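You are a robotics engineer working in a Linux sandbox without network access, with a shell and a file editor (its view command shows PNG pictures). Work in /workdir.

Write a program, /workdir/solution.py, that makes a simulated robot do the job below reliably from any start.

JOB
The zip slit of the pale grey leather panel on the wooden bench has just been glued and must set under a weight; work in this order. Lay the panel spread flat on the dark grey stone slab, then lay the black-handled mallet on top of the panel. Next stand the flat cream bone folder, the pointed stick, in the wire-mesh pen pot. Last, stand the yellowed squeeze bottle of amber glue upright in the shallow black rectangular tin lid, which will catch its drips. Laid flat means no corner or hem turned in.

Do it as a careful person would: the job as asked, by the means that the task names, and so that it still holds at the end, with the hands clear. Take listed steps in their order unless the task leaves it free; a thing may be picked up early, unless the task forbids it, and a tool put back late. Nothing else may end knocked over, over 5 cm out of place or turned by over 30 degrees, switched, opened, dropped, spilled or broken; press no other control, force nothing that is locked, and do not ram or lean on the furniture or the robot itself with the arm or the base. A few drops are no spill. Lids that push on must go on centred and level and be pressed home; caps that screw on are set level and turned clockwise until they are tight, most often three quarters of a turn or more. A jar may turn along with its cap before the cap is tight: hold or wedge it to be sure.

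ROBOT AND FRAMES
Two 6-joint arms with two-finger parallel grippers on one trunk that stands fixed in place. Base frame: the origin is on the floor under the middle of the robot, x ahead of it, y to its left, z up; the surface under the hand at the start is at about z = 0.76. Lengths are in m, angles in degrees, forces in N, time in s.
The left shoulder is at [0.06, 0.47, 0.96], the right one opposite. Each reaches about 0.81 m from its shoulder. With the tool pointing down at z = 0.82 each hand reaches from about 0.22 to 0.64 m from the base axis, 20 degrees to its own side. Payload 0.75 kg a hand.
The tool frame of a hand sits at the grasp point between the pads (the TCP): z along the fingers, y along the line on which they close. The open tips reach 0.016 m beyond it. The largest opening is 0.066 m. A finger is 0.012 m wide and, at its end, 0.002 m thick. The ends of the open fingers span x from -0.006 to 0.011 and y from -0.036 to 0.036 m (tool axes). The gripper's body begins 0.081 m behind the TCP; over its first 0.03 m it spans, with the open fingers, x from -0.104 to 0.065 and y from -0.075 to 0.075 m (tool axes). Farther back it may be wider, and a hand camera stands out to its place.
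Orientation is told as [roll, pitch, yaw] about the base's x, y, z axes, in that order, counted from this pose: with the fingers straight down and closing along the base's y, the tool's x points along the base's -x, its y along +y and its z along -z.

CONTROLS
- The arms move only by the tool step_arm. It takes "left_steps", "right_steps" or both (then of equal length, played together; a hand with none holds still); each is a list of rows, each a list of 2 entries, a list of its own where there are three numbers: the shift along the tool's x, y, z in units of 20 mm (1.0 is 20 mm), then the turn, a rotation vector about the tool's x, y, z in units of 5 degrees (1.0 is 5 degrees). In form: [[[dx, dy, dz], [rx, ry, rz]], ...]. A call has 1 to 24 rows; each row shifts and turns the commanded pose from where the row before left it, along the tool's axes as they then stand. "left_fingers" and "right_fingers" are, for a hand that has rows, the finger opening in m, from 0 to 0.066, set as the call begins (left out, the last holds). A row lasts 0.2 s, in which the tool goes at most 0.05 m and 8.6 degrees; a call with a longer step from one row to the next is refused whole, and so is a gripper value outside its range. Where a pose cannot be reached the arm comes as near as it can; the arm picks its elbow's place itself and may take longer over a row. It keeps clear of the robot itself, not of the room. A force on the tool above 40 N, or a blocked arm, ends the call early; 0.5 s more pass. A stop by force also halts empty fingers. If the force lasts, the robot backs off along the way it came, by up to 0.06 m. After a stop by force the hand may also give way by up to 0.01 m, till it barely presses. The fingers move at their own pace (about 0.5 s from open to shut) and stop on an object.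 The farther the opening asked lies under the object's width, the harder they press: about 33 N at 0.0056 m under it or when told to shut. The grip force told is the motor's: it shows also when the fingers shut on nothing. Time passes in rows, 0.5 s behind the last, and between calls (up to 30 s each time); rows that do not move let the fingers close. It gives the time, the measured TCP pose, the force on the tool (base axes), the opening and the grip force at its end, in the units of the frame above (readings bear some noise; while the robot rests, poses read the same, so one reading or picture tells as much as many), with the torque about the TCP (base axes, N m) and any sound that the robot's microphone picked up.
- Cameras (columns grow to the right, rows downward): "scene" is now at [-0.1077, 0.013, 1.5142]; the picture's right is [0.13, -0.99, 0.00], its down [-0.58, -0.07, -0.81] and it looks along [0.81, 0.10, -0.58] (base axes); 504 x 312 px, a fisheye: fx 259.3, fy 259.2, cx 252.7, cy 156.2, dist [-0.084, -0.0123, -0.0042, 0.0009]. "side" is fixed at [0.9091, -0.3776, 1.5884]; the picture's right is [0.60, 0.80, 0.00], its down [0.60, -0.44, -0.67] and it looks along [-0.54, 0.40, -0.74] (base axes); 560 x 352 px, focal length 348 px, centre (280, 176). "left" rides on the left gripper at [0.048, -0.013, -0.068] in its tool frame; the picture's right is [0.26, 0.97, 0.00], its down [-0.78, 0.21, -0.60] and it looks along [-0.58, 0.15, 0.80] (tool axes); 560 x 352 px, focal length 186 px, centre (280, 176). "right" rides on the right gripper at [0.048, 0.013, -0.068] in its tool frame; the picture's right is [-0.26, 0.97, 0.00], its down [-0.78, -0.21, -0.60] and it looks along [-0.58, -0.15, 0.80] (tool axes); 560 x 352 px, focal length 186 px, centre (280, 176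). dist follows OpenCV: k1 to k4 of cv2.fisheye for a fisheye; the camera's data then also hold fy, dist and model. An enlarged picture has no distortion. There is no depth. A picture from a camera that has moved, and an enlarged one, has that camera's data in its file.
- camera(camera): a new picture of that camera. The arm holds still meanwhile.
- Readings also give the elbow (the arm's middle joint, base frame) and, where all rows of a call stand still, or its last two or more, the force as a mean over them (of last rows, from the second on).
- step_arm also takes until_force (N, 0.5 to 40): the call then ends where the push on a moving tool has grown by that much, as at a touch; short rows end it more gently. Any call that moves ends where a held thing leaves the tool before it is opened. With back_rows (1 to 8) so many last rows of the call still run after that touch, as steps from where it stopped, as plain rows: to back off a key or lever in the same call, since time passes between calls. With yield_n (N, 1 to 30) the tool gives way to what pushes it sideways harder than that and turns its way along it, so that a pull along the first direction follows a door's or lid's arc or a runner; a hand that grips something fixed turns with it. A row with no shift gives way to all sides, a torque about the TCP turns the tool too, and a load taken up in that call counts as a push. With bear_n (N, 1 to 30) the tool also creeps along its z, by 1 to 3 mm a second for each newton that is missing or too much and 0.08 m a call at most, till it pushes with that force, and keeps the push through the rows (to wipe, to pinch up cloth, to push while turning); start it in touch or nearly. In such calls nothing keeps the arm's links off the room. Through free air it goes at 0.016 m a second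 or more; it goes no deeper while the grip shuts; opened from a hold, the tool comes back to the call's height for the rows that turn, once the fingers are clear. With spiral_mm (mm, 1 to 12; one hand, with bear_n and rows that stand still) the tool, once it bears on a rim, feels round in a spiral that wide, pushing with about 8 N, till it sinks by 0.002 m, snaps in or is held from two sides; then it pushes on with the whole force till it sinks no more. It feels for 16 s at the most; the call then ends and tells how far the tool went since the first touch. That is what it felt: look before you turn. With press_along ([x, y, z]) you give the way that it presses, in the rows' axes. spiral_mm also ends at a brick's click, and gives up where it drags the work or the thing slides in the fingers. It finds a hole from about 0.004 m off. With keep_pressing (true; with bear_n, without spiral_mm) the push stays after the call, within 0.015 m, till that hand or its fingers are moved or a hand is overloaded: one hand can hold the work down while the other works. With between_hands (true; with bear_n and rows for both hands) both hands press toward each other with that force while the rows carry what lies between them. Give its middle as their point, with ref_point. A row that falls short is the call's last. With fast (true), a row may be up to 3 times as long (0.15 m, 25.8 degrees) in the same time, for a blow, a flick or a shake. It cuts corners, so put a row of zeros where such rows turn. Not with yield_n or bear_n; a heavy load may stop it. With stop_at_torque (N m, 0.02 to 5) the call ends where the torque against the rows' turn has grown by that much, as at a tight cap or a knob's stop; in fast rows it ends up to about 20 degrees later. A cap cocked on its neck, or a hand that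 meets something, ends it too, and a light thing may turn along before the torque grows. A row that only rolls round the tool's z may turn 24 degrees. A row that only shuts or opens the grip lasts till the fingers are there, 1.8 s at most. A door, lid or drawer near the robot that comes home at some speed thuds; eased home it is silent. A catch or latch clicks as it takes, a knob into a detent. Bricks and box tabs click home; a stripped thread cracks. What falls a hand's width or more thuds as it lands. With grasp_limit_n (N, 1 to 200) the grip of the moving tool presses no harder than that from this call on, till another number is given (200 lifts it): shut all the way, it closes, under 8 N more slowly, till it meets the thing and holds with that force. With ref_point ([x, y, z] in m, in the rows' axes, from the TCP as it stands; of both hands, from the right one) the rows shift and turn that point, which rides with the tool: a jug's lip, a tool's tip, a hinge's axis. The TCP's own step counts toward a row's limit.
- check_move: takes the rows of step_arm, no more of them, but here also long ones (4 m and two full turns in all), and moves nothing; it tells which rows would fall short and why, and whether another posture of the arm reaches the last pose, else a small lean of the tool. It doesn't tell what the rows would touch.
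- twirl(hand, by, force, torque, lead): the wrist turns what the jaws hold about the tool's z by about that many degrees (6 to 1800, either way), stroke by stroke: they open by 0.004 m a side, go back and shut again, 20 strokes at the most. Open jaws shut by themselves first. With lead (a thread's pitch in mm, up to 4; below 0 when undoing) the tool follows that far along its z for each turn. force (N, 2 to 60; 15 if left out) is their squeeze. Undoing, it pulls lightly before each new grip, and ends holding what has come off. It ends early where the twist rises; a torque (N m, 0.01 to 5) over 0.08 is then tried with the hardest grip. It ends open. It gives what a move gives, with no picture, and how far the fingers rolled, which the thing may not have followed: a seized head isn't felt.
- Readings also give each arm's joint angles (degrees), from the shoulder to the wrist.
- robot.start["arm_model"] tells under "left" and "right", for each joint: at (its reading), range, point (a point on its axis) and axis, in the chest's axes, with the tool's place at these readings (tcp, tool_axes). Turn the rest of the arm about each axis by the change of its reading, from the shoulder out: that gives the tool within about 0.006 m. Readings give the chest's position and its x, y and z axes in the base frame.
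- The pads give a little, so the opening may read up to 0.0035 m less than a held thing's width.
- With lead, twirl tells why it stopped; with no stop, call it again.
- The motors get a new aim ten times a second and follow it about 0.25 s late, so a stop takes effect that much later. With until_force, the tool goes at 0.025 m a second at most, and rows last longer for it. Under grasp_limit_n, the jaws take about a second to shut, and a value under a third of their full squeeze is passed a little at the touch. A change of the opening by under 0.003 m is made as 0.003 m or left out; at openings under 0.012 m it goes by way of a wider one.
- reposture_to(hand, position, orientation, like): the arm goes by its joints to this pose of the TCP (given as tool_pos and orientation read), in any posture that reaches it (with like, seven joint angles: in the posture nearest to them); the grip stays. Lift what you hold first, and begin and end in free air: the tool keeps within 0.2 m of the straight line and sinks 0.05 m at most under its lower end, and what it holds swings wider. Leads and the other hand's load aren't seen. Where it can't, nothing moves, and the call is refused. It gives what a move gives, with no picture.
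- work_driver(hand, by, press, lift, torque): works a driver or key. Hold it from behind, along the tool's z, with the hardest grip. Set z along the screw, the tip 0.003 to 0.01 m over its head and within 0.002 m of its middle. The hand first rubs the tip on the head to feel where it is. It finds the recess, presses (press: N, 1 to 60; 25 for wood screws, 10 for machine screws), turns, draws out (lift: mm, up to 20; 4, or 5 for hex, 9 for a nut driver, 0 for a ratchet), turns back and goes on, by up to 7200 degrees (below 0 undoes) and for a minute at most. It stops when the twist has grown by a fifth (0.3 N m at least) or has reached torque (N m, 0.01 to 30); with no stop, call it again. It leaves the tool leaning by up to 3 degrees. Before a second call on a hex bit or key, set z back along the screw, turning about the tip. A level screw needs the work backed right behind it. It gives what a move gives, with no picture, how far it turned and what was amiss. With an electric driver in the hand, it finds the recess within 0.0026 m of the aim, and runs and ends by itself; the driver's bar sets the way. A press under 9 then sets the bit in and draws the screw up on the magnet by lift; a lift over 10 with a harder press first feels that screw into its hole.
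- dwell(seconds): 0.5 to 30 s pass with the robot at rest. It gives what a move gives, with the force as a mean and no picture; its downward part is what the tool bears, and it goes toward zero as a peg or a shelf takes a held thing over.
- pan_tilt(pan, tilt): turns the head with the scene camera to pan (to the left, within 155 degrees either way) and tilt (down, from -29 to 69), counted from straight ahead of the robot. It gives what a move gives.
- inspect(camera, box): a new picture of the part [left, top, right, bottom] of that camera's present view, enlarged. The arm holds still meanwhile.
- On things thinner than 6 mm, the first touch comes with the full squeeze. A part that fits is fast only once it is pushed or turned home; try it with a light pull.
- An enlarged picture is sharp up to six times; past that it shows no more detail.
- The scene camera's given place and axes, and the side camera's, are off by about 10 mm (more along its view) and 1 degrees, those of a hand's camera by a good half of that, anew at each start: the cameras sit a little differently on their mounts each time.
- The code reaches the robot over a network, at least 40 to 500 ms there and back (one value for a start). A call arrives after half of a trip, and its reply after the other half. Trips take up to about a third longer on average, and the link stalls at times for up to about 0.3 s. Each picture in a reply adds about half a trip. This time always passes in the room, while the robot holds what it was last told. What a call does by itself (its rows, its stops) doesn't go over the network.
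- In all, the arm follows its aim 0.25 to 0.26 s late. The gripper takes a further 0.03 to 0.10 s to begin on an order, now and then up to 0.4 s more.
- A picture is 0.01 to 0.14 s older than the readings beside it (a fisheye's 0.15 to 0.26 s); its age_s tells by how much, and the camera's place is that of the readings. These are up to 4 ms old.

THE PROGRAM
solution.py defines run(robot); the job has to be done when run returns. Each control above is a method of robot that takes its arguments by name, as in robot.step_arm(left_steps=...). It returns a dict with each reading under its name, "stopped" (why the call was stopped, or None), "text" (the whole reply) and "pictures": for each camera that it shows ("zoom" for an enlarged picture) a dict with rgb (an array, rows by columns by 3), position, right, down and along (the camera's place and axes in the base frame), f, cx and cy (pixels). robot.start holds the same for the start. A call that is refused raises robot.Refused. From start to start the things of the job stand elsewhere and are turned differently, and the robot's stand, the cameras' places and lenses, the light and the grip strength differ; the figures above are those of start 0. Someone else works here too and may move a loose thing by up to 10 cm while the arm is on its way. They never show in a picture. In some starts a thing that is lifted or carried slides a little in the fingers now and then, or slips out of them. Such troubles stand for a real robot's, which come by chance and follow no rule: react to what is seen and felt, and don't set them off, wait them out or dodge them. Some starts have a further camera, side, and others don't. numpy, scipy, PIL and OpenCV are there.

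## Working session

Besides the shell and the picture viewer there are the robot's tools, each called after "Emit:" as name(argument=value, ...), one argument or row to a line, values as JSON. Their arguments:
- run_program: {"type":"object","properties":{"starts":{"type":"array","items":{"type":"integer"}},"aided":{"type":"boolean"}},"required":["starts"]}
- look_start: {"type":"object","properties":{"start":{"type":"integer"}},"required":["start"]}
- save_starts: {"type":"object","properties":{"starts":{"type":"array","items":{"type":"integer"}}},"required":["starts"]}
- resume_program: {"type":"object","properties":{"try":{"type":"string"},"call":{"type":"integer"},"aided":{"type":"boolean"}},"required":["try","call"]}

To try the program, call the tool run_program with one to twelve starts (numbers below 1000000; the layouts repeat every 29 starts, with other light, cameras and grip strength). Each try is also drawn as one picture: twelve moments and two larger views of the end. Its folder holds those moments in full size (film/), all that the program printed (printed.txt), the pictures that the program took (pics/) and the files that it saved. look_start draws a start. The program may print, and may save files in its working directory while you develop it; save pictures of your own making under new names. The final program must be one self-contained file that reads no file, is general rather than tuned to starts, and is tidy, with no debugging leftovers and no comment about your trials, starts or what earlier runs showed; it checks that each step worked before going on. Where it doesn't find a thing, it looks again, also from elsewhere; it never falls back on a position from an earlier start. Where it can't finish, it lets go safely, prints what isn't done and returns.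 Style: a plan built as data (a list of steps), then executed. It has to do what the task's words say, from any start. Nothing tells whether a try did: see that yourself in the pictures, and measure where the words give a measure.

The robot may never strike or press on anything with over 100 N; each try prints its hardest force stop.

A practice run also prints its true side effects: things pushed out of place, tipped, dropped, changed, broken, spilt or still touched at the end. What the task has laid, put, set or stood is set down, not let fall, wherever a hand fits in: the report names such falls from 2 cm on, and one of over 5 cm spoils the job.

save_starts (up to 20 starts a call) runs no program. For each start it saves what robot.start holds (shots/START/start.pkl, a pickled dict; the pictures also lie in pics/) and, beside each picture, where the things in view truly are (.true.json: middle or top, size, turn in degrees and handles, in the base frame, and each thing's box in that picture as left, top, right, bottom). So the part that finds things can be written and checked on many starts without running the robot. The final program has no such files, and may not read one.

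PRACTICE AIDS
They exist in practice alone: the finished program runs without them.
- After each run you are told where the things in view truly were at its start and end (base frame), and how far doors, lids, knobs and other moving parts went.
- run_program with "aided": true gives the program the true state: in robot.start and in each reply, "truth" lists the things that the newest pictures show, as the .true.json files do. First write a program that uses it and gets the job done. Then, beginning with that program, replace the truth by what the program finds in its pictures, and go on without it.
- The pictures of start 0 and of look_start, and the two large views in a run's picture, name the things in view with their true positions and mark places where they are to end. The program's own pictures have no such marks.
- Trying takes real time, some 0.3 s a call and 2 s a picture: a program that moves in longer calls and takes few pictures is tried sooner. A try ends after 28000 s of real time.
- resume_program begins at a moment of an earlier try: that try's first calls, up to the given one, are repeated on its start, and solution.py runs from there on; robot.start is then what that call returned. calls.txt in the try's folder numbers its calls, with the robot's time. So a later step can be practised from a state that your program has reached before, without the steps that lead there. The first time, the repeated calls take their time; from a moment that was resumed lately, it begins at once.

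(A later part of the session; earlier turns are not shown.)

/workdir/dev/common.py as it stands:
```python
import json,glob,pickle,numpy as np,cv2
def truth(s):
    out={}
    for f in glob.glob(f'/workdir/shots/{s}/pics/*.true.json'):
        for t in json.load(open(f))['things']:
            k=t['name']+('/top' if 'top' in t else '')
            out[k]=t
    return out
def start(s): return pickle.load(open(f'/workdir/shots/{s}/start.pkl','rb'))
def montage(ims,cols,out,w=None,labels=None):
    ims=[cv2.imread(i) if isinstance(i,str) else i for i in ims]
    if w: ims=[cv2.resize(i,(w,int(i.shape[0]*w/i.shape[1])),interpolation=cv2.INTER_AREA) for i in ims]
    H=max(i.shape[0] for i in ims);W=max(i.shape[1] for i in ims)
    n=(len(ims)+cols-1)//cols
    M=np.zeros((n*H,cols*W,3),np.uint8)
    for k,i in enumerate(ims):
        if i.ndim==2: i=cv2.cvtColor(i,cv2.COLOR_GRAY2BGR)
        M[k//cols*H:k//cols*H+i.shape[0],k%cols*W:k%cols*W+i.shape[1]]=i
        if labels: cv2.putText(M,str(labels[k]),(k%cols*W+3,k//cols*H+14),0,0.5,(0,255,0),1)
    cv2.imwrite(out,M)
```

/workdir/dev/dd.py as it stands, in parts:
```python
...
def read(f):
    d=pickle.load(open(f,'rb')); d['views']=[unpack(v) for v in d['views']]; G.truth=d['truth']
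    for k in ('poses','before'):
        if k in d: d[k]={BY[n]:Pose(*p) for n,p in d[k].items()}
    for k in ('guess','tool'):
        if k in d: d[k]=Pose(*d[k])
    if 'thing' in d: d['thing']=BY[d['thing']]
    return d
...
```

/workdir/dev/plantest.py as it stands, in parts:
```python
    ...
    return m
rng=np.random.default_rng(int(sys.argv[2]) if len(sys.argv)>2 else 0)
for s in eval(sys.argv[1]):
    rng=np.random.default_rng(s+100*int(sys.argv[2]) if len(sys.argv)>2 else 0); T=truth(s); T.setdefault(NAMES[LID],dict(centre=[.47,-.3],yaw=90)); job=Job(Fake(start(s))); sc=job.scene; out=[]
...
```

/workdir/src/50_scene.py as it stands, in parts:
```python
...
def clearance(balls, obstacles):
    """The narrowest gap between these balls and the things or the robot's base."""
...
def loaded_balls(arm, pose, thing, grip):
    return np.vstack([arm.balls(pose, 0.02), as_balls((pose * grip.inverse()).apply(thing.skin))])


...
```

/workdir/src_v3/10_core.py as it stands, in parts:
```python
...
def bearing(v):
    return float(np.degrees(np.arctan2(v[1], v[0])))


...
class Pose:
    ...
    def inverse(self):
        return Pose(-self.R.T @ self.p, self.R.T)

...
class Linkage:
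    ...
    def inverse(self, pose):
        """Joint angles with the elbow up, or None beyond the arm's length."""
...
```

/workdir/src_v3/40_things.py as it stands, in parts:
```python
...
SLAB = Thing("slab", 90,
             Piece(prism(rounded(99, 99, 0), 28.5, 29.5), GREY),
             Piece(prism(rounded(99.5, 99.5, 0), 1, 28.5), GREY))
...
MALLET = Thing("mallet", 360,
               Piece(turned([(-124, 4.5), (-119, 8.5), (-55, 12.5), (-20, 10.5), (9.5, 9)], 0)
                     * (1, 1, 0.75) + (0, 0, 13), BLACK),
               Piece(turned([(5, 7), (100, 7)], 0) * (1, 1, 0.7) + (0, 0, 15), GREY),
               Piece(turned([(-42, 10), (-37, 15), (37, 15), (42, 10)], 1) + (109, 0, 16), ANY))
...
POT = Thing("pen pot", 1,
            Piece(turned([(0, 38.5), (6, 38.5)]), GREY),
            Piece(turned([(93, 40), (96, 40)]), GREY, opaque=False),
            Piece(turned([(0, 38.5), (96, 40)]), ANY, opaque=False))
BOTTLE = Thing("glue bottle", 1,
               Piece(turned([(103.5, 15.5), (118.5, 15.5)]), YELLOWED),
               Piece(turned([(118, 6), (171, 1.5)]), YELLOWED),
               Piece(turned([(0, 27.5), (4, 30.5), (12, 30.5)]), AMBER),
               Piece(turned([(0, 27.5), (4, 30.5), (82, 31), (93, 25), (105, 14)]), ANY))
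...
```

```bash
cd /workdir && sed -n 1,120p src/60_job.py; echo ......; sed -n 260,400p src/60_job.py
```

```text
# ---------------------------------------------------------------- moving things

class Load:
    """A thing in a hand; grip is the tool's pose in the thing's axes."""

    def __init__(self, scene, arm, thing, grip):
        self.scene, self.arm, self.thing, self.grip = scene, arm, thing, grip
        self.origin = scene[thing]

    def track(self):
        self.arm.check_hold(self.thing)
        self.scene.poses[self.thing] = self.arm.pose * self.grip.inverse()

    def look(self):
        """Sees how the thing now sits in the fingers."""
        self.track()
        self.grip = self.scene.grip_seen(self.thing, self.arm, self.grip)
        self.track()

    def draw_in(self):
        """Slides a heavy thing along the bench to where the shoulder has the strength to raise it."""
        arm, obstacles = self.arm, self.scene.without(self.thing)
        start = self.origin * self.grip
        inward = bearing(arm.linkage.shoulder - start.p)
        ends = [start]
        for turn in (0, -25, 25, -50, 50):
            end = start
            while arm.reach(end) > HOIST_REACH:
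                end = end.shifted(0.005 * heading(inward + turn))
                balls = loaded_balls(arm, end, self.thing, self.grip)
                if arm.leeway(end) < 3 or clearance(balls, obstacles) < 0.02:
                    break
                ends.append(end)
        shift = min(ends, key=lambda end: max(arm.reach(end), HOIST_REACH)).p - start.p
        if shift.any():
            arm.play(rows_between(arm.pose, arm.pose.shifted(shift), np.linalg.norm(shift) / 0.004))
            self.track()
            self.origin = self.scene[self.thing].at_height(self.origin.p[2])

    def lift(self):
        self.track()
        if self.thing is MALLET and self.origin.p[2] < BENCH_Z + 0.002:
            self.draw_in()
        for _ in range(2):
            self.arm.move((self.origin * self.grip).shifted(LIFT * UP), step=0.008)
        self.look()

    def carry(self, targets, hover):
        """Brings the thing over the best of these costed targets, and gives that one."""
        source = self.arm.pose * self.grip.inverse()
        move = best_move(self.scene, self.thing, [(0, self.arm, self.grip)], source, targets, hover)
        if not move:
            raise Failed(f"there is no clear way for the {self.thing.name}")
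        self.arm.follow(move.route)
        self.track()
        return move.target

    def set_down(self, target):
        """Lowers the thing till it bears on its ground, and lets go."""
        self.look()
        arm, goal = self.arm, target * self.grip
        for height, step in ((0.016, 0.008), (0.006, 0.004), (-0.002, 0.002)):
            arm.move(goal.shifted(height * UP), step=step, turn=3)
        if arm.pose.p[2] > goal.p[2] + 0.002:
            arm.move(goal, step=0.002)
        if standoff(self.thing, self.grip):
            arm.fingers(SNUG[self.thing])
            arm.move(goal.backed(standoff(self.thing, self.grip)))
        arm.fingers(OPENING[self.thing])
        self.scene.poses[self.thing] = target
        arm.move(goal.backed(APPROACH), step=0.015)


# x and y (to the hand's own side) of the places from which the hands look for what the head misses
LOOKOUTS = [(0.32, 0.3), (0.5, 0.3), (0.45, 0.08), (0.3, 0.08)]


class Job:
    """The robot's arms, its cameras and what they have seen, with the moves that all steps share."""

    def __init__(self, robot):
        self.arms = [Arm(robot, side) for side in ("left", "right")]
        self.eyes = Eyes(robot, self.arms)
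        self.scene = Scene(self.arms, self.eyes)
        self.troubles = (Failed, robot.Refused)
        self.load = None

    def travel(self, arm, goal, opening=None):
        arm.follow(empty_route(arm, arm.pose, goal, self.scene.poses), opening=opening)

    def rest(self):
        for arm in self.arms:
            if arm.pose.gap(rest_pose(arm))[0] > 0.04:
                self.travel(arm, rest_pose(arm))

    def look(self, needed):
        """Surveys the bench; what is needed and not seen is sought with the hands' cameras."""
        scene = self.scene
        scene.survey()
        for arm, (x, y) in product(self.arms, LOOKOUTS):
            missing = [thing for thing in needed if thing not in scene.poses]
            if missing:
                self.travel(arm, Pose([x, y * arm.sign, 1.0], FINGERS_DOWN), FULL_OPEN)
                view = self.eyes.hand(arm)
                for thing in missing:
                    scene.search(thing, view, scene.bench & Grid.within(view.pose.p, 0.4))
                self.rest()

    def get_ready(self):
        calibrate(self.arms, self.eyes)
        self.look(THINGS)

    def free_spots(self, thing, near):
        """Places of bare bench with room for a thing, the nearest first."""
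        wood = cv2.medianBlur(np.uint8(bare_wood(self.scene.top_view.rgb)), 7)
        room = cv2.distanceTransform(wood, cv2.DIST_L2, 3) * Grid.CELL
        wanted = np.linalg.norm(thing.corners[:, :2], axis=1).max() + 0.02
        spots = Grid.places(30 * np.argwhere(room[::30, ::30] > wanted)[:, ::-1])
......
        arm.move((scene[PANEL] * grip).at_height(SLAB_TOP + 0.09), step=0.012)
    goal, ahead = target * grip, heading(bearing(end * target.R[:, 0]))
    hang_free = scene.inset(SLAB, scene[PANEL].p) > 0 or not scene.support[PANEL]
    for height, to_go, step in UNFOLDING_LEGS if hang_free else LAYING_LEGS:
        arm.check_hold(PANEL)
        arm.move(raised(arm, goal.shifted(height * UP - to_go * ahead), 0), step=step, turn=4)
    arm.fingers(OPENING[PANEL])
    smooth_crease(arm, goal)


def smooth_crease(arm, pinch):
    """Presses down the ridge that the pinch has left, with the shut fingertips."""
    arm.move(pinch.shifted(0.025 * UP), step=0.015)
    arm.fingers(0.004)
    arm.move(pinch.shifted(0.012 * UP), step=0.006)
    arm.move(pinch.shifted(0.001 * UP), step=0.003)
    arm.press(18)
    arm.move(pinch.backed(APPROACH), step=0.015)


def panel_is_on_slab(scene):
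    open_out = mallet_is_on_panel(scene) or scene.face_shows_all_round()
    return open_out and scene.inset(SLAB, scene[PANEL].p) > 0.04


def centre_panel(job):
    """Slides the panel under two fingertips."""
    arm, grip, target = plan_panel_move(job, PINCH_SPOT * (0, 1, 1), [0, 45, 90, 135],
                                        [(0, panel_target(job.scene))])
    job.reach_for(arm, PANEL, grip, OPENING[PANEL], short=0.001)
    arm.press(12)
    arm.move((target * grip).at_height(arm.pose.p[2]), step=0.004, turn=2, bear_n=4)
    arm.move(arm.pose.backed(APPROACH), step=0.015)


def panel_lies_flat(scene):
    distance, angle = scene[PANEL].gap(panel_target(scene))
    slack = 2 if mallet_is_on_panel(scene) else 1
    return distance < 0.012 * slack and angle < 8 * slack and panel_is_on_slab(scene)


# ---------------------------------------------------------------- mallet, folder and bottle

def lay_mallet(job):
    """Its weight goes over the panel's middle, its head near the slit, its handle out of the way."""
    scene, targets = job.scene, []
    for yaw in range(0, 360, 10):
        target = level([0, 0, PANEL_THICKNESS], yaw) * Pose([-0.03, 0, 0])
        off_slit = abs(target.apply(MALLET_HEAD)[1] - SLIT_SIDE)
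        shadow = (scene[PANEL] * target).at_height(BENCH_Z).apply(MALLET.skin)
        crowding = sum(max(0.08 - thing.distance(pose, shadow).min(), 0)
                       for thing, pose in scene.without(MALLET, PANEL, SLAB).items())
        crowding += 6 * max(0.03 - BASE_PLATE.distance(shadow).min(), 0)
        targets.append((500 * off_slit + 40 * target.R[1, 0] ** 4 + 2000 * crowding, target))
    job.move_thing(MALLET, PANEL, targets)


def mallet_is_on_panel(scene):
    return (MALLET in scene.poses
            and scene.inset(PANEL, scene[MALLET].apply([MALLET.middle, MALLET_HEAD])).min() > 0.012)


def stand_folder(job):
    targets = [(6 * lean, leaning_folder(yaw, lean, gap=0.004).shifted(0.003 * UP))
               for yaw in range(0, 360, 15) for lean in (12, 16, 24)]
    job.move_thing(FOLDER, POT, targets, hover=0.12)


def stand_bottle(job):
    targets = [(0, level([0, 0, FLOOR_THICKNESS], yaw)) for yaw in range(0, 360, 15)]
    job.move_thing(BOTTLE, LID, targets)


def bottle_is_in_lid(scene):
    return scene.inset(LID, scene[BOTTLE].p) > 0.03


# ---------------------------------------------------------------- the plan

Step = namedtuple("Step", "what things do check")

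PLAN = [
    Step("bring the panel onto the slab", (PANEL, SLAB), pull_panel_onto_slab, panel_is_on_slab),
    Step("spread the panel flat on the slab", (PANEL, SLAB), centre_panel, panel_lies_flat),
    Step("lay the mallet on the panel", (MALLET, PANEL), lay_mallet, mallet_is_on_panel),
    Step("stand the bone folder in the pen pot", (FOLDER, POT), stand_folder, Scene.folder_is_in_pot),
    Step("stand the glue bottle in the tin lid", (BOTTLE, LID), stand_bottle, bottle_is_in_lid),
]
ATTEMPTS = 8


def is_done(job, step):
    return all(thing in job.scene.poses for thing in step.things) and step.check(job.scene)


def attempt(job, what, action):
    """Whether an action ran to its end; a trouble that cut it short is printed."""
    try:
        action(job)
    except job.troubles as trouble:
        print(f"While trying to {what}: {trouble}.")
        return False
    return True


def carry_out(job, step):
    """Tries a step till a look with empty hands shows it done."""
    for _ in range(ATTEMPTS):
        if is_done(job, step):
            break
        for action in step.do, Job.put_back, Job.let_go, Job.rest:
            attempt(job, step.what, action)
        attempt(job, step.what, lambda job: job.look(step.things))
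    return is_done(job, step)


def run(robot):
    job = Job(robot)
    if any(attempt(job, "get ready", Job.get_ready) for _ in range(2)):
        for step in PLAN:
            if not carry_out(job, step):
                break
    left = [step.what for step in PLAN if not is_done(job, step)]
    print("Not done: " + "; ".join(left) + "." if left else "The job is done.")
```

```bash
cd /workdir && export OMP_NUM_THREADS=1; (timeout 560 python dev/plantest.py 'range(0,15)' > /tmp/p1.txt 2>&1 &) ; timeout 560 python dev/plantest.py 'range(15,29)' > /tmp/p2.txt 2>&1; sleep 15; cat /tmp/p1.txt /tmp/p2.txt
```

```text
0 l0/0 | l0/0 | l40/0 drag68>61 h6 n22 t40 | l14/0 h13 n26 t64 | l80/0 h3 n22 t80 4s
1 r0/0 | l0/0 | r30/0 drag65>61 h6 n21 t30 | l28/0 h15 n28 t50 | r72/0 h3 n26 t72 4s
2 r0/0 | r0/0 | r20/0 drag62>61 h6 n25 t20 | l7/0 h16 n35 t71 | r46/0 h3 n17 t46 50s
3 r0/0 | l0/0 | r19/15 drag62>61 h6 n21 t19 | l35/0 h16 n40 t43 | l72/0 h3 n25 t72 4s
4 r0/0 | r0/0 | r33/30 drag68>61 h6 n24 t33 | l14/0 h16 n34 t64 | r46/0 h3 n20 t46 6s
5 r0/0 | r0/0 | r20/0 drag62>61 h6 n20 t20 | l14/0 h12 n25 t64 | l64/0 h5 n18 t64 RELAY r22/0 h3 n16 t22 9s
6 r0/0 | l0/0 | r20/0 h6 n19 t20 | l7/0 h13 n29 t71 | r80/0 h3 n18 t80 3s
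7 r0/0 | r0/0 | r40/0 drag68>67 h6 n32 t40 | l35/0 h16 n44 t43 | l72/0 h5 n15 t72 RELAY r46/0 h3 n17 t46 8s
8 r0/0 | r0/0 | r48/36 drag69>61 h6 n21 t48 | l21/0 h16 n39 t57 | r80/0 h3 n22 t80 4s
15 r0/0 | r0/0 | r0/0 h6 n47 t0 | l0/0 h15 n32 t78 | r56/0 h3 n22 t56 6s
16 r0/0 | r0/0 | r0/0 h6 n43 t0 | l0/0 h13 n28 t78 | r56/0 h3 n24 t56 6s
17 l24/0 | l0/0 | r43/15 drag68>61 h6 n19 t43 | l35/0 h17 n39 t43 | l56/0 h3 n19 t56 RELAY r34/0 h3 n16 t34 10s
18 r0/0 | r0/0 | r20/0 h6 n38 t20 | l21/0 h17 n30 t57 | r72/0 h3 n22 t72 6s
19 r0/0 | r0/0 | r40/0 drag65>61 h6 n49 t40 | l14/0 h13 n30 t64 | r56/0 h3 n18 t56 4s
20 r0/0 | r0/0 | r0/0 h6 n23 t0 | l35/0 h17 n37 t43 | r64/0 h3 n20 t64 6s
21 r0/0 | r0/0 | r41/7 drag70>61 h6 n30 t41 | l7/0 h12 n30 t85 | r56/0 h3 n27 t56 6s
22 r0/0 | r0/0 | r20/0 h6 n21 t20 | l28/0 h12 n33 t50 | l56/0 h3 n18 t56 RELAY r46/0 h3 n18 t46 9s
23 r0/0 | l0/0 | r37/30 drag67>61 h6 n18 t37 | l14/0 h12 n25 t64 | l72/0 h3 n13 t72 RELAY r22/0 h3 n13 t22 8s
24 r0/0 | l0/0 | r20/0 h6 n20 t20 | l35/0 h16 n44 t43 | l80/0 h3 n23 t80 4s
25 r0/0 | r0/0 | r32/30 drag66>61 h6 n23 t32 | l21/0 h17 n33 t57 | r64/0 h3 n25 t64 5s
26 l12/0 | l0/0 | r30/0 drag66>61 h6 n17 t30 | l21/0 h17 n31 t57 | l56/0 h3 n14 t56 RELAY r56/0 h3 n14 t56 7s
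27 l12/0 | l0/0 | r40/0 drag69>61 h6 n19 t40 | l35/0 h16 n43 t43 | l64/0 h3 n16 t64 RELAY r34/0 h3 n13 t34 10s
28 r0/0 | r0/0 | r20/0 h6 n24 t20 | l35/0 h16 n42 t43 | r72/0 h3 n23 t72 3s
```

```bash
cd /workdir && sed -n 72,135p src/50_scene.py; cat src/30_cam.py
```

```text
            heights += (SLAB_TOP - BENCH_Z) * (self.inset(SLAB, points) > 0)
            in_lid = self.inset(LID, points) > 0
            heights += (FLOOR_THICKNESS if thing is BOTTLE else LID.corners[:, 2].max()) * in_lid
            heights += PANEL_THICKNESS * (self.inset(PANEL, points) > 0)
        return heights

    def drape(self, points):
        """The height at these points of a panel that hangs over the slab's edge."""
        beyond = -self.inset(SLAB, points)
        return SLAB_TOP - np.interp(beyond, (0.005, 0.03, 0.075, 0.1), (0, 0.007, 0.026, 0.03))

    def settled(self, thing, place, yaw):
        """The pose in which a thing comes to rest here, level or propped up on an edge."""
        pose = level(place, yaw)
        if thing is PANEL and self.inset(SLAB, pose.apply(PANEL.skin)).max() > 0.004:
            return pose.at_height(self.drape(pose.apply([PINCH_SPOT, PINCH_SPOT * (-1, 1, 1)])).max())
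        if thing not in UNDERSIDES:
            return pose.at_height(self.ground(thing, pose.p))
        marks, gaps = np.transpose(UNDERSIDES[thing]) / 1000
        along = np.arange(marks[0], marks[-1] + 0.001, 0.001)
        needed = self.ground(thing, pose.p + along[:, None] * pose.R[:, 0])
        slopes = np.linspace(-0.4, 0.4, 81)
        heights = np.max(needed - np.interp(along, marks, gaps) - np.outer(slopes, along), axis=1)
        balance = MALLET_BALANCE[0] if thing is MALLET else 0
        best = np.argmin(heights + slopes * balance)
        return pose.at_height(heights[best]) * Pose([0, 0, 0], rot_y(-bearing([1, slopes[best]])))

    def keep(self, thing, pose, support):
        """Notes a fitted pose if the pictures bear it out. Gives None if they can't tell."""
        if np.isnan(support):
            return None
        before = self.support[thing] if thing in self.poses else 1
        uncovered = 0.8 if thing is SLAB else 1
        found = bool(support > uncovered * np.clip(0.78 * before, 0.5, 0.64))
        if found:
            self.poses[thing], self.support[thing] = pose, support
        return found

    def locate(self, thing, guess, views):
        """Looks for a resting thing near a guessed pose."""
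        others = self.without(thing)
        ray, yaw = views[0].pose.p - guess.p, bearing(guess.R[:, 0])
        height = self.settled(thing, guess.p, yaw).p[2]
        place = guess.p + ray / ray[2] * (height - guess.p[2])
        poses = [self.settled(thing, place, yaw + turn)
                 for turn in (0, -2.5, 2.5, -5, 5, -8, 8)[:thing.period]]
        shape = Draped(self.drape) if thing is PANEL and height > BENCH_Z else thing
        _, guess = best_match(shape, views, poses, lattice(0.012, 0.002, *LEVEL_AXES), 0.002)
        pose, support = fit(shape, guess, views, RESTING, others)
        if thing is BOTTLE and support < 0.9 and self.meets_an_edge(pose):
            poses = [turned_about(pose, pose.p + 0.05 * UP, tilt * heading(way)).shifted(0.005 * UP)
                     for tilt in (5, 10, 15, 20) for way in range(0, 360, 30)]
            _, guess = best_match(thing, views, poses, lattice(0.016, 0.002, *LEVEL_AXES), 0.002)
            tilted = fit(thing, guess, views, TILTED, others)
            if tilted[1] > support + 0.08:
                pose, support = tilted
        return self.keep(thing, pose, support)

    def meets_an_edge(self, bottle):
        return any(abs(self.inset(thing, bottle.p)) < 0.034 for thing in (LID, SLAB))

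    def locate_in_pot(self, expected):
        """Looks for the folder leaning in the pen pot: a smooth cream stripe across the mesh."""
        poses = [self[POT] * leaning_folder(yaw, lean) * Pose([0, side / 1000, 0])


# ---------------------------------------------------------------- cameras

def log_colours(rgb, blur):
    """Lightness, warmth and green tint of each pixel."""
    logs = np.log(cv2.GaussianBlur(rgb.astype(np.float32), (0, 0), blur) + 8)
    return logs @ np.float32([[1 / 3, 1, -0.5], [1 / 3, 0, 1], [1 / 3, -1, -0.5]])


def bare_wood(rgb):
    light, warm, tint = np.moveaxis(log_colours(rgb, 1.0), 2, 0)
    likely = (warm > 0.25) & (light > 4.0)
    if not likely.any():
        return likely
    light0, warm0, tint0 = (np.median(v[likely]) for v in (light, warm, tint))
    return (abs(warm - warm0) < 0.3 * warm0) & (abs(tint - tint0) < 0.07) & (light > light0 - 0.6)


class View:
    """A picture with the pose of its pinhole camera and the balls that the arms then filled."""

    def __init__(self, rgb, pose, f, centre):
        self.rgb, self.pose, self.told = rgb, pose, pose
        self.K = np.array([[f, 0, centre[0]], [0, f, centre[1]], [0, 0, 1]])
        self.arm_balls = np.zeros((0, 4))
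        self.colours = None

    @classmethod
    def of(cls, picture):
        axes = np.column_stack([picture["right"], picture["down"], picture["along"]])
        pose = Pose(picture["position"], Rotation.from_matrix(axes).as_matrix())
        return cls(picture["rgb"], pose, picture["f"], (picture["cx"], picture["cy"]))

    def project(self, points):
        local = (np.asarray(points) - self.pose.p) @ self.pose.R
        return local[..., :2] / np.maximum(local[..., 2:], 1e-3) * self.K[0, 0] + self.K[:2, 2]

    def rays(self, pixels):
        """Directions of these pixels in the camera's own axes."""
        flat = (np.asarray(pixels, float) - self.K[:2, 2]) / self.K[0, 0]
        return np.concatenate([flat, np.ones_like(flat[..., :1])], axis=-1)

    def colours_at(self, points):
        """Lightness, warmth and tint, counted from those of the wood, at a table of points."""
        if self.colours is None:
            self.colours = log_colours(self.rgb, 0.7)
            wood = bare_wood(self.rgb)
            self.colours -= np.median(self.colours[wood], axis=0) if wood.any() else 0
        if not points.size:
            return np.zeros(points.shape)
        return cv2.remap(self.colours, np.float32(self.project(points)), None, cv2.INTER_LINEAR,
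                         borderMode=cv2.BORDER_REPLICATE)

    def shows(self, points):
        """Which of the points are in the picture and not behind an arm."""
        pixels = self.project(points)
        inside = np.all((pixels > 4) & (pixels < vec(*self.rgb.shape[1::-1]) - 5), axis=1)
        middles, radii = self.arm_balls[:, :3] - self.pose.p, self.arm_balls[:, 3] + 0.002
        ways = points - self.pose.p
        ranges = np.linalg.norm(ways, axis=1)[:, None]
        along = ways / ranges @ middles.T
        pierced = np.sum(middles ** 2, axis=1) - along ** 2 < radii ** 2
        return inside & ~np.any(pierced & (along > radii) & (along < ranges + radii), axis=1)


def hit_plane(camera, rays, z):
    ways = rays @ camera.R.T
    return camera.p + ways * (z - camera.p[2]) / ways[..., 2:]


def nudged(pose, error):
    """The pose shifted by error[:3] (mm) and turned by error[3:] (degrees) in its own axes."""
    return pose * Pose(error[:3] / 1000, rot_about(error[3:]))


class Grid:
    """The raster of a top view of the bench, 1 mm a cell; rows run along x, columns along y."""

    ORIGIN = vec(0.15, -0.65)
    CELL = 0.001
    SHAPE = (800, 1300)

    @classmethod
    def places(cls, cells, z=BENCH_Z):
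        xy = np.asarray(cells, float)[..., ::-1] * cls.CELL + cls.ORIGIN
        return np.concatenate([xy, np.full_like(xy[..., :1], z)], axis=-1)

    @classmethod
    def cells(cls, places):
        return ((np.asarray(places)[..., :2] - cls.ORIGIN) / cls.CELL)[..., ::-1]

    @classmethod
    def within(cls, place, radius):
        middle = tuple(int(v) for v in cls.cells(place))
        return cv2.circle(np.zeros(cls.SHAPE, np.uint8), middle, int(radius / cls.CELL), 1, -1) > 0

    @classmethod
    def warp(cls, view, image, z=BENCH_Z):
        corner = vec(*cls.ORIGIN, z) - view.pose.p
        to_picture = view.K @ view.pose.R.T @ np.column_stack(
            [[0, cls.CELL, 0], [cls.CELL, 0, 0], corner])
        return cv2.warpPerspective(image, to_picture, cls.SHAPE[::-1],
                                   flags=cv2.INTER_LINEAR | cv2.WARP_INVERSE_MAP)

    @classmethod
    def mosaic(cls, views):
        """Pictures taken from one place, joined into one that looks straight down."""
        total = np.zeros(cls.SHAPE + (3,), np.float32)
        weights = np.full(cls.SHAPE + (1,), 1e-6, np.float32)
        for view in views:
            ramps = [np.minimum(np.arange(n), np.arange(n)[::-1]) for n in view.rgb.shape[:2]]
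            weight = cls.warp(view, np.minimum.outer(*ramps).astype(np.float32))[..., None]
            total += weight * cls.warp(view, view.rgb)
            weights += weight
        eye = views[0].pose.p
        joined = View(total / weights, Pose(eye, rot_z(-90) @ FINGERS_DOWN),
                      (eye[2] - BENCH_Z) / cls.CELL, cls.cells(eye))
        joined.arm_balls = views[0].arm_balls
        return joined


class Eyes:
    """Takes pictures and gives them their cameras' true poses."""

    def __init__(self, robot, arms):
        self.robot, self.arms = robot, arms
        self.head_error = np.zeros(6)
        robot.pan_tilt(pan=0, tilt=50)
        robot.dwell(seconds=0.5)
        self.fisheye = robot.camera(camera="scene")["pictures"]["scene"]

    def view_of(self, picture):
        view = View.of(picture)
        view.arm_balls = np.vstack([arm.balls(arm.pose, arm.opening) for arm in self.arms])
        return view

    def head(self, place, radius):
        """An enlarged picture from the head of what lies within radius of a place."""
        lens = self.fisheye
        x, y, z = View.of(lens).pose.inverse().apply(place)
        angle = np.arctan2(np.hypot(x, y), z)
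        bent = angle * np.polyval([*lens["dist"][::-1], 1], angle ** 2)
        middle = vec(lens["cx"], lens["cy"]) + lens["f"] * bent * unit(vec(x, y) + 1e-9)
        half = max(lens["f"] * radius / np.linalg.norm([x, y, z]), 36)
        middle = np.clip(middle, half, vec(*lens["rgb"].shape[1::-1]) - half)
        box = [int(round(v)) for v in (*(middle - half), *(middle + half))]
        view = self.view_of(self.robot.inspect(camera="scene", box=box)["pictures"]["zoom"])
        view.pose = nudged(view.told, self.head_error)
        return view

    def survey(self):
        """Enlarged pictures that together cover the part of the bench within reach."""
        spots = [(0.32, y) for y in (-0.42, -0.14, 0.14, 0.42)]
        spots += [(0.64, y) for y in (-0.46, -0.15, 0.15, 0.46)]
        return [self.head(vec(x, y, BENCH_Z), 0.18) for x, y in spots]

    def hand(self, arm):
        view = self.view_of(self.robot.camera(camera=arm.side)["pictures"][arm.side])
        view.mount, view.joints = arm.read.inverse() * view.told, arm.read_joints
        view.pose = arm.pose * nudged(view.mount, arm.mount_error)
        return view


# ---------------------------------------------------------------- self-calibration

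def wood_grain(top_view):
    """The fine pattern of the bare bench in a top view, and where it is seen."""
    seen = cv2.erode(bare_wood(top_view).astype(np.float32), np.ones((7, 7), np.uint8))
    grey = np.log(top_view.astype(np.float32).mean(axis=2) + 10) * seen

    def smooth(sigma):
        weight = np.maximum(cv2.GaussianBlur(seen, (0, 0), sigma), 1e-3)
        return cv2.GaussianBlur(grey, (0, 0), sigma) / weight

    grain = (smooth(1.3) - smooth(4)) * seen
    scale = 1.3 * abs(grain).sum() / (seen.sum() + 1) + 1e-9
    return np.clip(grain / scale, -2.5, 2.5).astype(np.float32), seen


def match_grain(view, reference):
    """Pixels of a hand's picture and the cells of the head's top view with the same grain."""
    half = 20
    for search, slack in ((70, 3.0), (10, 1.5)):
        grain, seen = wood_grain(Grid.warp(view, view.rgb))
        below = Grid.cells(view.pose.p)
        reach = 1.5 * (view.pose.p[2] - BENCH_Z) / Grid.CELL
        pairs = []
        for row in range(half, Grid.SHAPE[0] - half, 30):
            for col in range(half, Grid.SHAPE[1] - half, 30):
                window = np.s_[row - half:row + half + 1, col - half:col + half + 1]
                if np.hypot(*(below - (col, row))) > reach or seen[window].mean() < 0.7:
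                    continue
                top, left = max(row - half - search, 0), max(col - half - search, 0)
                around = reference[top:row + half + search + 1, left:col + half + search + 1]
                score = cv2.matchTemplate(around, grain[window], cv2.TM_CCORR)
                _, peak, _, (x, y) = cv2.minMaxLoc(score)
                inside = 0 < x < score.shape[1] - 1 and 0 < y < score.shape[0] - 1
                if inside and peak > 0.2 * np.sum(grain[window] ** 2):
                    pairs.append((col, row, left + half + x + peak_shift(*score[y, x - 1:x + 2]),
                                  top + half + y + peak_shift(*score[y - 1:y + 2, x])))
        if len(pairs) < 15:
            return None
        own, found = np.hsplit(np.array(pairs, float), 2)
        agree = cv2.findHomography(own, found, cv2.RANSAC, slack, maxIters=5000)[1].ravel() > 0
        if agree.sum() < 15:
            return None
        pixels, places = view.project(Grid.places(own[agree])), Grid.places(found[agree])
        rays = view.rays(pixels)
        fit = least_squares(
            lambda e: 1000 * (hit_plane(nudged(view.pose, e), rays, BENCH_Z) - places).ravel(),
            np.zeros(6), loss="soft_l1")
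        view.pose = nudged(view.pose, fit.x)
    return rays, places


def peak_shift(before, at, after):
    return 0.5 * (before - after) / np.minimum(before + after - 2 * at, -1e-9)


def rest_pose(arm):
    return Pose([0.25, 0.5 * arm.sign, 1.05], FINGERS_DOWN)


# x, y (to the hand's own side), yaw, pitch and roll of the poses from which the hands look
CALIBRATION_POSES = [(0.40, 0.33, 0, 15, -30), (0.30, 0.18, 0, -30, 0), (0.50, 0.18, 45, 15, -30),
                     (0.48, 0.21, -120, 15, -15), (0.45, 0.30, -120, -30, 15)]


def calibrate(arms, eyes):
    """Finds joint offsets and camera errors that make all cameras agree on the bench's grain."""
    move_both(arms, [rest_pose(arm) for arm in arms])
    views = eyes.survey()
    head = views[0]
    reference, _ = wood_grain(Grid.mosaic(views).rgb)
    sightings = []
    for x, y, yaw, pitch, roll in CALIBRATION_POSES:
        move_both(arms, [Pose([x, y * arm.sign, 1.0], rot_y(pitch) @ rot_x(roll * arm.sign)
                              @ rot_z(yaw * arm.sign) @ FINGERS_DOWN) for arm in arms])
        move_both(arms, [arm.pose for arm in arms])
        for index, arm in enumerate(arms):
            view = eyes.hand(arm)
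            match = match_grain(view, reference)
            if match:
                sightings.append((index, view, match[0], head.pose.inverse().apply(match[1])))
    move_both(arms, [rest_pose(arm) for arm in arms])
    for index, arm in enumerate(arms):
        if sum(first(sighting) == index for sighting in sightings) < 3:
            raise Failed(f"the {arm.side} hand's camera shows too little of the bench's grain")

    spread = vec(10, 10, 15, 1, 1, 1, *[2, 1, 1, 4, 1.5, 4, 5, 5, 5, 0.6, 0.6, 0.6] * 2)

    def misfit(errors):
        head_error, *others = errors.reshape(5, 6)
        parts = [errors / spread]
        for index, view, rays, head_rays in sightings:
            tool = arms[index].linkage.forward(view.joints + others[2 * index])
            camera = tool * nudged(view.mount, others[2 * index + 1])
            apart = (hit_plane(camera, rays, BENCH_Z)
                     - hit_plane(nudged(head.told, head_error), head_rays, BENCH_Z))
            parts.append(1000 * apart[:, :2].ravel())
        return np.concatenate(parts)

    fit = least_squares(misfit, np.zeros(30), x_scale=spread)
    fit = least_squares(misfit, fit.x, x_scale=spread, loss="soft_l1")
    eyes.head_error, *others = fit.x.reshape(5, 6)
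    for index, arm in enumerate(arms):
        arm.offsets, arm.mount_error = others[2 * index:2 * index + 2]
```

```bash
cd /workdir && sleep 30; tail -n 7 /tmp/p1.txt; export OMP_NUM_THREADS=1; python -m cProfile -s cumtime dev/plantest.py '[2]' 2>&1 | head -40 | cut -c1-160
```

```text
8 r0/0 | r0/0 | r48/36 drag69>61 h6 n21 t48 | l21/0 h16 n39 t57 | r80/0 h3 n22 t80 4s
9 r0/0 | r0/0 | r31/7 drag64>61 h6 n46 t31 | l35/0 h16 n38 t43 | r46/0 h3 n19 t46 18s
10 r0/0 | l0/0 | r20/0 h6 n19 t20 | l0/0 h15 n36 t78 | l72/0 h3 n13 t72 RELAY r22/0 h3 n15 t22 6s
11 r0/0 | r0/0 | r32/30 drag64>61 h6 n21 t32 | l0/0 h16 n37 t78 | r72/0 h3 n22 t72 3s
12 r0/0 | r0/0 | r40/0 drag65>61 h6 n17 t40 | l0/0 h14 n27 t78 | l80/0 h3 n13 t80 RELAY r22/0 h3 n13 t22 5s
13 r12/0 | l12/0 | r19/15 drag62>61 h6 n17 t19 | l35/0 h16 n40 t43 | l72/0 h3 n13 t72 RELAY r46/0 h3 n17 t46 7s
14 r0/0 | l0/0 | r40/36 drag70>61 h7 n28 t40 | l14/0 h13 n37 t64 | r80/0 h3 n18 t80 2s
2 r0/0 | r0/0 | r20/0 drag62>61 h6 n25 t20 | l7/0 h16 n35 t71 | r46/0 h3 n17 t46 48s
         22996123 function calls (22968255 primitive calls) in 48.791 seconds

   Ordered by: cumulative time

   ncalls  tottime  percall  cumtime  percall filename:lineno(function)
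    533/1    0.007    0.000   48.792   48.792 {built-in method builtins.exec}
        1    0.001    0.001   48.792   48.792 plantest.py:1(<module>)
        3    0.000    0.000   47.218   15.739 60_job.py:190(move_thing)
        6    0.001    0.000   46.406    7.734 plantest.py:29(best_move)
        6    0.001    0.000   46.403    7.734 50_scene.py:377(best_move)
       39    0.082    0.002   42.945    1.101 50_scene.py:357(loaded_route)
        1    0.001    0.001   42.364   42.364 60_job.py:303(lay_mallet)
        3    0.000    0.000   37.682   12.561 60_job.py:144(plan_move)
    15702    0.060    0.000   32.098    0.002 {built-in method builtins.all}
    40727    0.055    0.000   24.664    0.001 50_scene.py:369(<genexpr>)
    37930    0.212    0.000   24.662    0.001 50_scene.py:359(gap_at)
    12034    1.525    0.000   18.161    0.002 20_arm.py:97(line)
   293089    6.718    0.000   15.991    0.000 10_core.py:142(inverse)
     3918    0.061    0.000   14.289    0.004 50_scene.py:345(crossings)
    40543    2.434    0.000   13.101    0.000 50_scene.py:261(clearance)
    37942    0.223    0.000   12.078    0.000 50_scene.py:341(loaded_balls)
    49372    1.394    0.000    9.889    0.000 20_arm.py:76(balls)
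        3    0.000    0.000    9.312    3.104 60_job.py:50(carry)
   135414    1.023    0.000    8.172    0.000 20_arm.py:67(leeway)
   130726    0.090    0.000    7.382    0.000 20_arm.py:108(<genexpr>)
    69578    0.297    0.000    5.631    0.000 40_things.py:89(distance)
   256426    2.668    0.000    4.913    0.000 40_things.py:47(distance)
  1089135    4.302    0.000    4.302    0.000 {method 'reduce' of 'numpy.ufunc' objects}
     5701    0.086    0.000    3.891    0.001 50_scene.py:272(awkwardness)
       54    0.029    0.001    3.501    0.065 50_scene.py:296(placings)
   690041    2.578    0.000    3.262    0.000 10_core.py:43(heading)
   345508    0.819    0.000    3.058    0.000 10_core.py:65(rot_z)
    37942    0.119    0.000    2.964    0.000 50_scene.py:257(as_balls)
   111617    1.676    0.000    2.882    0.000 function_base.py:26(linspace)
        1    0.000    0.000    2.849    2.849 60_job.py:322(stand_folder)
    37942    0.500    0.000    2.838    0.000 _arraypad_impl.py:544(pad)
   343311    0.674    0.000    2.773    0.000 10_core.py:60(rot_y)
   243520    1.141    0.000    2.562    0.000 _linalg.py:2623(norm)
   256529    0.160    0.000    2.245    0.000 {method 'max' of 'numpy.ndarray' objects}
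```

```bash
cd /workdir && export OMP_NUM_THREADS=1; cat > dev/pt2.py <<'EOF'
import sys
src=open('/workdir/dev/plantest.py').read()
src=src.replace("rng=np.random.default_rng(int(sys.argv[2]) if len(sys.argv)>2 else 0)\n","""
_lr=loaded_route
def loaded_route(arm,start,goal,thing,grip,obs,most):
    t=time.time(); r=_lr(arm,start,goal,thing,grip,obs,most)
    g=lambda p:{t.name[-4:]:round(1000*clearance(loaded_balls(arm,p,thing,grip),{t:q})) for t,q in obs.items() if t in(BOTTLE,POT,SLAB)}
    if thing is MALLET: print(arm.side,arm.linkage.inverse(start).round(),arm.linkage.inverse(goal).round(),round(bearing((goal*grip.inverse()).R[:,0])),g(start),g(goal),round(most,3),r and (len(r),round(max(p.p[2] for p in r),3)),round(time.time()-t,1))
    return r
""")
exec(src)
EOF
python dev/pt2.py '[2,9]' | cut -c1-220
```

```text
right [16. 53. 55. -4. 53. 11.] [ 42.  49.  56.  20.  77. -99.] -44 {'slab': 76, ' pot': 76, 'ttle': 76} {'slab': 34, ' pot': 76, 'ttle': 76} 0.25 (42, np.float64(0.973)) 0.8
right [16. 53. 55. -4. 53. 11.] [ 42.  45.  64.  21.  70. -91.] -54 {'slab': 76, ' pot': 76, 'ttle': 76} {'slab': 34, ' pot': 76, 'ttle': 76} 0.123 None 0.8
right [17. 47. 69. -9. 34. 16.] [ 39.  46.  66.  32.  70. -99.] -54 {'slab': 76, ' pot': 76, 'ttle': 76} {'slab': 34, ' pot': 76, 'ttle': 76} 0.116 None 0.9
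right [17. 47. 69. -9. 34. 16.] [  39.   51.   55.   30.   79. -104.] -44 {'slab': 76, ' pot': 76, 'ttle': 76} {'slab': 34, ' pot': 76, 'ttle': 76} 0.114 None 0.9
right [16. 53. 55. -4. 53. 11.] [ 44.  36.  82.  20.  52. -62.] -84 {'slab': 76, ' pot': 76, 'ttle': 76} {'slab': 34, ' pot': 76, 'ttle': 76} 0.111 None 0.8
right [ 19.  55.  52. -14.  56.  17.] [  42.   47.   60.   23.   71. -113.] -34 {'slab': 76, ' pot': 76, 'ttle': 65} {'slab': 34, ' pot': 76, 'ttle': 76} 0.109 None 0.8
right [16. 53. 55. -4. 53. 11.] [ 43.  41.  71.  21.  64. -82.] -64 {'slab': 76, ' pot': 76, 'ttle': 76} {'slab': 34, ' pot': 76, 'ttle': 76} 0.109 None 0.9
right [ 20.  48.  67. -22.  38.  25.] [  39.   46.   66.   33.   68. -112.] -44 {'slab': 76, ' pot': 76, 'ttle': 65} {'slab': 34, ' pot': 76, 'ttle': 76} 0.106 None 0.8
right [16. 53. 55. -4. 53. 11.] [ 43.  38.  77.  21.  58. -73.] -74 {'slab': 76, ' pot': 76, 'ttle': 76} {'slab': 34, ' pot': 76, 'ttle': 76} 0.105 None 0.7
right [17. 47. 69. -9. 34. 16.] [ 41.  34.  88.  35.  45. -77.] -84 {'slab': 76, ' pot': 76, 'ttle': 76} {'slab': 34, ' pot': 76, 'ttle': 76} 0.105 None 0.8
right [ 19.  55.  52. -14.  56.  17.] [  42.   43.   68.   23.   64. -105.] -44 {'slab': 76, ' pot': 76, 'ttle': 65} {'slab': 34, ' pot': 76, 'ttle': 76} 0.105 None 0.8
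right [16. 53. 55. -4. 53. 11.] [  42.   54.   46.   20.   85. -106.] -34 {'slab': 76, ' pot': 76, 'ttle': 76} {'slab': 34, ' pot': 76, 'ttle': 76} 0.104 None 0.7
right [17. 47. 69. -9. 34. 16.] [ 39.  41.  75.  34.  62. -93.] -64 {'slab': 76, ' pot': 76, 'ttle': 76} {'slab': 34, ' pot': 76, 'ttle': 76} 0.103 None 0.8
right [16. 53. 55. -4. 53. 11.] [ 46.  33.  86.  18.  47. -51.] -94 {'slab': 76, ' pot': 76, 'ttle': 76} {'slab': 34, ' pot': 68, 'ttle': 76} 0.101 None 0.7
right [14. 52. 57.  7. 50.  5.] [ 43.  40.  74.  24.  62. -62.] -84 {'slab': 76, ' pot': 76, 'ttle': 76} {'slab': 34, ' pot': 76, 'ttle': 76} 0.1 None 0.7
right [17. 47. 69. -9. 34. 16.] [ 40.  37.  82.  35.  53. -85.] -74 {'slab': 76, ' pot': 76, 'ttle': 76} {'slab': 34, ' pot': 76, 'ttle': 76} 0.098 None 0.7
right [14. 52. 57.  7. 50.  5.] [ 42.  47.  60.  22.  76. -79.] -64 {'slab': 76, ' pot': 76, 'ttle': 76} {'slab': 34, ' pot': 76, 'ttle': 76} 0.097 None 0.7
right [ 20.  48.  67. -22.  38.  25.] [  39.   51.   56.   32.   78. -118.] -34 {'slab': 76, ' pot': 76, 'ttle': 65} {'slab': 34, ' pot': 76, 'ttle': 76} 0.097 None 0.8
right [17. 47. 69. -9. 34. 16.] [ 43.  31.  94.  34.  38. -67.] -94 {'slab': 76, ' pot': 76, 'ttle': 76} {'slab': 34, ' pot': 68, 'ttle': 76} 0.096 None 0.7
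right [14. 52. 57.  7. 50.  5.] [ 42.  43.  68.  23.  69. -71.] -74 {'slab': 76, ' pot': 76, 'ttle': 76} {'slab': 34, ' pot': 76, 'ttle': 76} 0.093 None 0.7
right [ 20.  48.  67. -22.  38.  25.] [  39.   41.   75.   35.   59. -106.] -54 {'slab': 76, ' pot': 76, 'ttle': 65} {'slab': 34, ' pot': 76, 'ttle': 76} 0.092 None 0.7
right [ 19.  55.  52. -14.  56.  17.] [ 43.  40.  74.  23.  58. -96.] -54 {'slab': 76, ' pot': 76, 'ttle': 65} {'slab': 34, ' pot': 76, 'ttle': 76} 0.092 None 0.7
right [14. 52. 57.  7. 50.  5.] [ 44.  37.  80.  23.  56. -53.] -94 {'slab': 76, ' pot': 76, 'ttle': 76} {'slab': 34, ' pot': 68, 'ttle': 76} 0.091 None 0.7
right [14. 52. 57.  7. 50.  5.] [ 42.  52.  51.  21.  83. -86.] -54 {'slab': 76, ' pot': 76, 'ttle': 76} {'slab': 34, ' pot': 76, 'ttle': 76} 0.091 None 0.7
right [14. 47. 71.  6. 32.  5.] [ 40.  37.  82.  36.  55. -74.] -84 {'slab': 76, ' pot': 76, 'ttle': 76} {'slab': 34, ' pot': 76, 'ttle': 76} 0.091 None 0.7
right [16. 51. 59. -4. 50. 12.] [ 42.  49.  56.  20.  77. -99.] -44 {'slab': 76, ' pot': 76, 'ttle': 76} {'slab': 34, ' pot': 76, 'ttle': 76} 0.25 (52, np.float64(0.973)) 0.9
right [16. 51. 59. -4. 50. 12.] [ 42.  45.  64.  21.  70. -91.] -54 {'slab': 76, ' pot': 76, 'ttle': 76} {'slab': 34, ' pot': 76, 'ttle': 76} 0.124 None 1.0
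right [16. 51. 59. -4. 50. 12.] [ 44.  36.  82.  20.  52. -62.] -84 {'slab': 76, ' pot': 76, 'ttle': 76} {'slab': 34, ' pot': 76, 'ttle': 76} 0.113 (42, np.float64(0.933)) 1.2
right [16. 51. 59. -4. 50. 12.] [ 43.  41.  71.  21.  64. -82.] -64 {'slab': 76, ' pot': 76, 'ttle': 76} {'slab': 34, ' pot': 76, 'ttle': 76} 0.085 None 0.9
right [16. 51. 59. -4. 50. 12.] [ 43.  38.  77.  21.  58. -73.] -74 {'slab': 76, ' pot': 76, 'ttle': 76} {'slab': 34, ' pot': 76, 'ttle': 76} 0.081 None 1.0
right [16. 51. 59. -4. 50. 12.] [ 46.  33.  86.  18.  47. -51.] -94 {'slab': 76, ' pot': 76, 'ttle': 76} {'slab': 34, ' pot': 68, 'ttle': 76} 0.078 None 0.9
right [16. 51. 59. -4. 50. 12.] [  42.   54.   46.   20.   85. -106.] -34 {'slab': 76, ' pot': 76, 'ttle': 76} {'slab': 34, ' pot': 76, 'ttle': 76} 0.077 None 0.8
right [16. 51. 59. -4. 50. 12.] [ 62.  39.  75. -21.  59.  76.] 176 {'slab': 76, ' pot': 76, 'ttle': 76} {'slab': 34, ' pot': 76, 'ttle': 76} 0.038 (32, np.float64(0.873)) 0.3
right [16. 51. 59. -4. 50. 12.] [ 61.  36.  80. -20.  54.  66.] -174 {'slab': 76, ' pot': 76, 'ttle': 76} {'slab': 34, ' pot': 76, 'ttle': 76} 0.019 None 0.3
right [16. 51. 59. -4. 50. 12.] [ 63.  56.  42. -19.  88. 109.] 136 {'slab': 76, ' pot': 76, 'ttle': 76} {'slab': 34, ' pot': 76, 'ttle': 76} 0.017 (25, np.float64(0.845)) 0.1
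2 r0/0 | r0/0 | r20/0 drag62>61 h6 n25 t20 | l7/0 h16 n35 t71 | r46/0 h3 n17 t46 31s
right [23. 52. 58. -3. 45. 46.] [ 42.  45.  66.  21.  85. -90.] -50 {'slab': 76, ' pot': 76, 'ttle': 57} {'slab': 34, ' pot': 74, 'ttle': 74} 0.25 (46, np.float64(0.973)) 1.0
right [ 27.  52.  60. -24.  44.  62.] [  38.   40.   77.   31.   74. -101.] -50 {'slab': 76, ' pot': 76, 'ttle': 50} {'slab': 34, ' pot': 74, 'ttle': 74} 0.127 None 1.0
right [23. 52. 58. -3. 45. 46.] [ 41.  41.  73.  23.  79. -83.] -60 {'slab': 76, ' pot': 76, 'ttle': 57} {'slab': 34, ' pot': 76, 'ttle': 76} 0.124 None 1.0
right [23. 52. 58. -3. 45. 46.] [ 42.  28.  98.  32.  52. -54.] -100 {'slab': 76, ' pot': 76, 'ttle': 57} {'slab': 34, ' pot': 76, 'ttle': 76} 0.122 (35, np.float64(0.933)) 0.8
right [ 27.  52.  60. -24.  44.  62.] [ 38.  36.  85.  34.  67. -96.] -60 {'slab': 76, ' pot': 76, 'ttle': 50} {'slab': 34, ' pot': 76, 'ttle': 76} 0.088 None 0.8
right [ 29.  57.  51. -27.  55.  60.] [  38.   35.   86.   34.   65. -108.] -50 {'slab': 76, ' pot': 76, 'ttle': 41} {'slab': 34, ' pot': 74, 'ttle': 74} 0.087 None 0.8
right [23. 52. 58. -3. 45. 46.] [ 41.  30.  92.  30.  59. -62.] -90 {'slab': 76, ' pot': 76, 'ttle': 57} {'slab': 34, ' pot': 76, 'ttle': 76} 0.087 None 1.2
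right [  27.   52.   60.  -24.   44. -118.] [38. 40. 77. 31. 74. 79.] -50 {'slab': 47, ' pot': 76, 'ttle': 44} {'slab': 34, ' pot': 74, 'ttle': 74} 0.087 (51, np.float64(0.893)) 0.6
right [ 25.  57.  48. -10.  56.  49.] [ 42.  39.  76.  21.  74. -94.] -50 {'slab': 76, ' pot': 76, 'ttle': 57} {'slab': 34, ' pot': 74, 'ttle': 74} 0.045 None 0.5
right [  29.   57.   51.  -27.   55. -120.] [38. 35. 86. 34. 65. 72.] -50 {'slab': 47, ' pot': 76, 'ttle': 34} {'slab': 34, ' pot': 74, 'ttle': 74} 0.045 None 0.3
right [ 27.  52.  60. -24.  44.  62.] [ 40.  25. 105.  42.  44. -77.] -90 {'slab': 76, ' pot': 76, 'ttle': 50} {'slab': 34, ' pot': 76, 'ttle': 76} 0.044 None 0.5
right [ 29.  57.  51. -27.  55.  60.] [  38.   31.   93.   36.   57. -102.] -60 {'slab': 76, ' pot': 76, 'ttle': 41} {'slab': 34, ' pot': 76, 'ttle': 76} 0.043 None 0.5
right [18. 54. 54. 16. 50. 31.] [ 42.  35.  84.  27.  70. -48.] -100 {'slab': 76, ' pot': 76, 'ttle': 57} {'slab': 34, ' pot': 76, 'ttle': 76} 0.043 None 0.5
right [18. 54. 54. 16. 50. 31.] [ 42.  38.  78.  24.  76. -55.] -90 {'slab': 76, ' pot': 76, 'ttle': 57} {'slab': 34, ' pot': 76, 'ttle': 76} 0.042 None 0.5
right [16. 52. 61. 29. 43. 21.] [ 39.  39.  80.  31.  77. -49.] -100 {'slab': 76, ' pot': 76, 'ttle': 57} {'slab': 34, ' pot': 76, 'ttle': 76} 0.042 None 0.7
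right [ 27.  52.  60. -24.  44.  62.] [ 42.  22. 109.  43.  36. -69.] -100 {'slab': 76, ' pot': 76, 'ttle': 50} {'slab': 34, ' pot': 76, 'ttle': 76} 0.042 None 0.8
right [16. 52. 61. 29. 43. 21.] [ 40.  43.  72.  28.  85. -55.] -90 {'slab': 76, ' pot': 76, 'ttle': 57} {'slab': 34, ' pot': 76, 'ttle': 76} 0.042 None 0.7
right [21. 49. 66.  8. 35. 39.] [ 41.  47.  64.  24.  89. -80.] -60 {'slab': 76, ' pot': 76, 'ttle': 57} {'slab': 34, ' pot': 76, 'ttle': 76} 0.041 None 0.8
right [  27.   52.   60.  -24.   44. -118.] [38. 36. 85. 34. 67. 84.] -60 {'slab': 47, ' pot': 76, 'ttle': 44} {'slab': 34, ' pot': 76, 'ttle': 76} 0.041 None 0.6
right [18. 54. 54. 16. 50. 31.] [ 44.  49.  58.  15.  94. -76.] -60 {'slab': 76, ' pot': 76, 'ttle': 57} {'slab': 34, ' pot': 76, 'ttle': 76} 0.041 None 0.7
right [ 25.  57.  48. -10.  56.  49.] [ 42.  35.  82.  23.  68. -87.] -60 {'slab': 76, ' pot': 76, 'ttle': 57} {'slab': 34, ' pot': 76, 'ttle': 76} 0.041 None 0.8
right [23. 52. 58. -3. 45. 46.] [ 43.  25. 102.  33.  46. -46.] -110 {'slab': 76, ' pot': 76, 'ttle': 57} {'slab': 34, ' pot': 76, 'ttle': 76} 0.04 None 0.6
right [ 25.  49.  68. -19.  33.  62.] [ 38.  45.  69.  30.  84. -95.] -50 {'slab': 76, ' pot': 76, 'ttle': 57} {'slab': 34, ' pot': 74, 'ttle': 74} 0.04 None 0.5
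right [ 27.  52.  60. -24.  44.  62.] [  39.   44.   69.   28.   82. -107.] -40 {'slab': 76, ' pot': 76, 'ttle': 50} {'slab': 34, ' pot': 56, 'ttle': 56} 0.039 None 0.5
right [ 31.  54.  61. -43.  46.  76.] [  35.   38.   86.   44.   68. -116.] -50 {'slab': 76, ' pot': 76, 'ttle': 28} {'slab': 34, ' pot': 74, 'ttle': 74} 0.039 None 0.4
right [  26.   47.   70.  -26.   39. -116.] [38. 40. 77. 31. 74. 79.] -50 {'slab': 47, ' pot': 76, 'ttle': 58} {'slab': 34, ' pot': 74, 'ttle': 74} 0.25 (46, np.float64(0.845)) 0.1
9 r0/0 | r0/0 | r31/7 drag64>61 h6 n46 t31 | l35/0 h16 n38 t43 | r46/0 h3 n19 t46 21s
```

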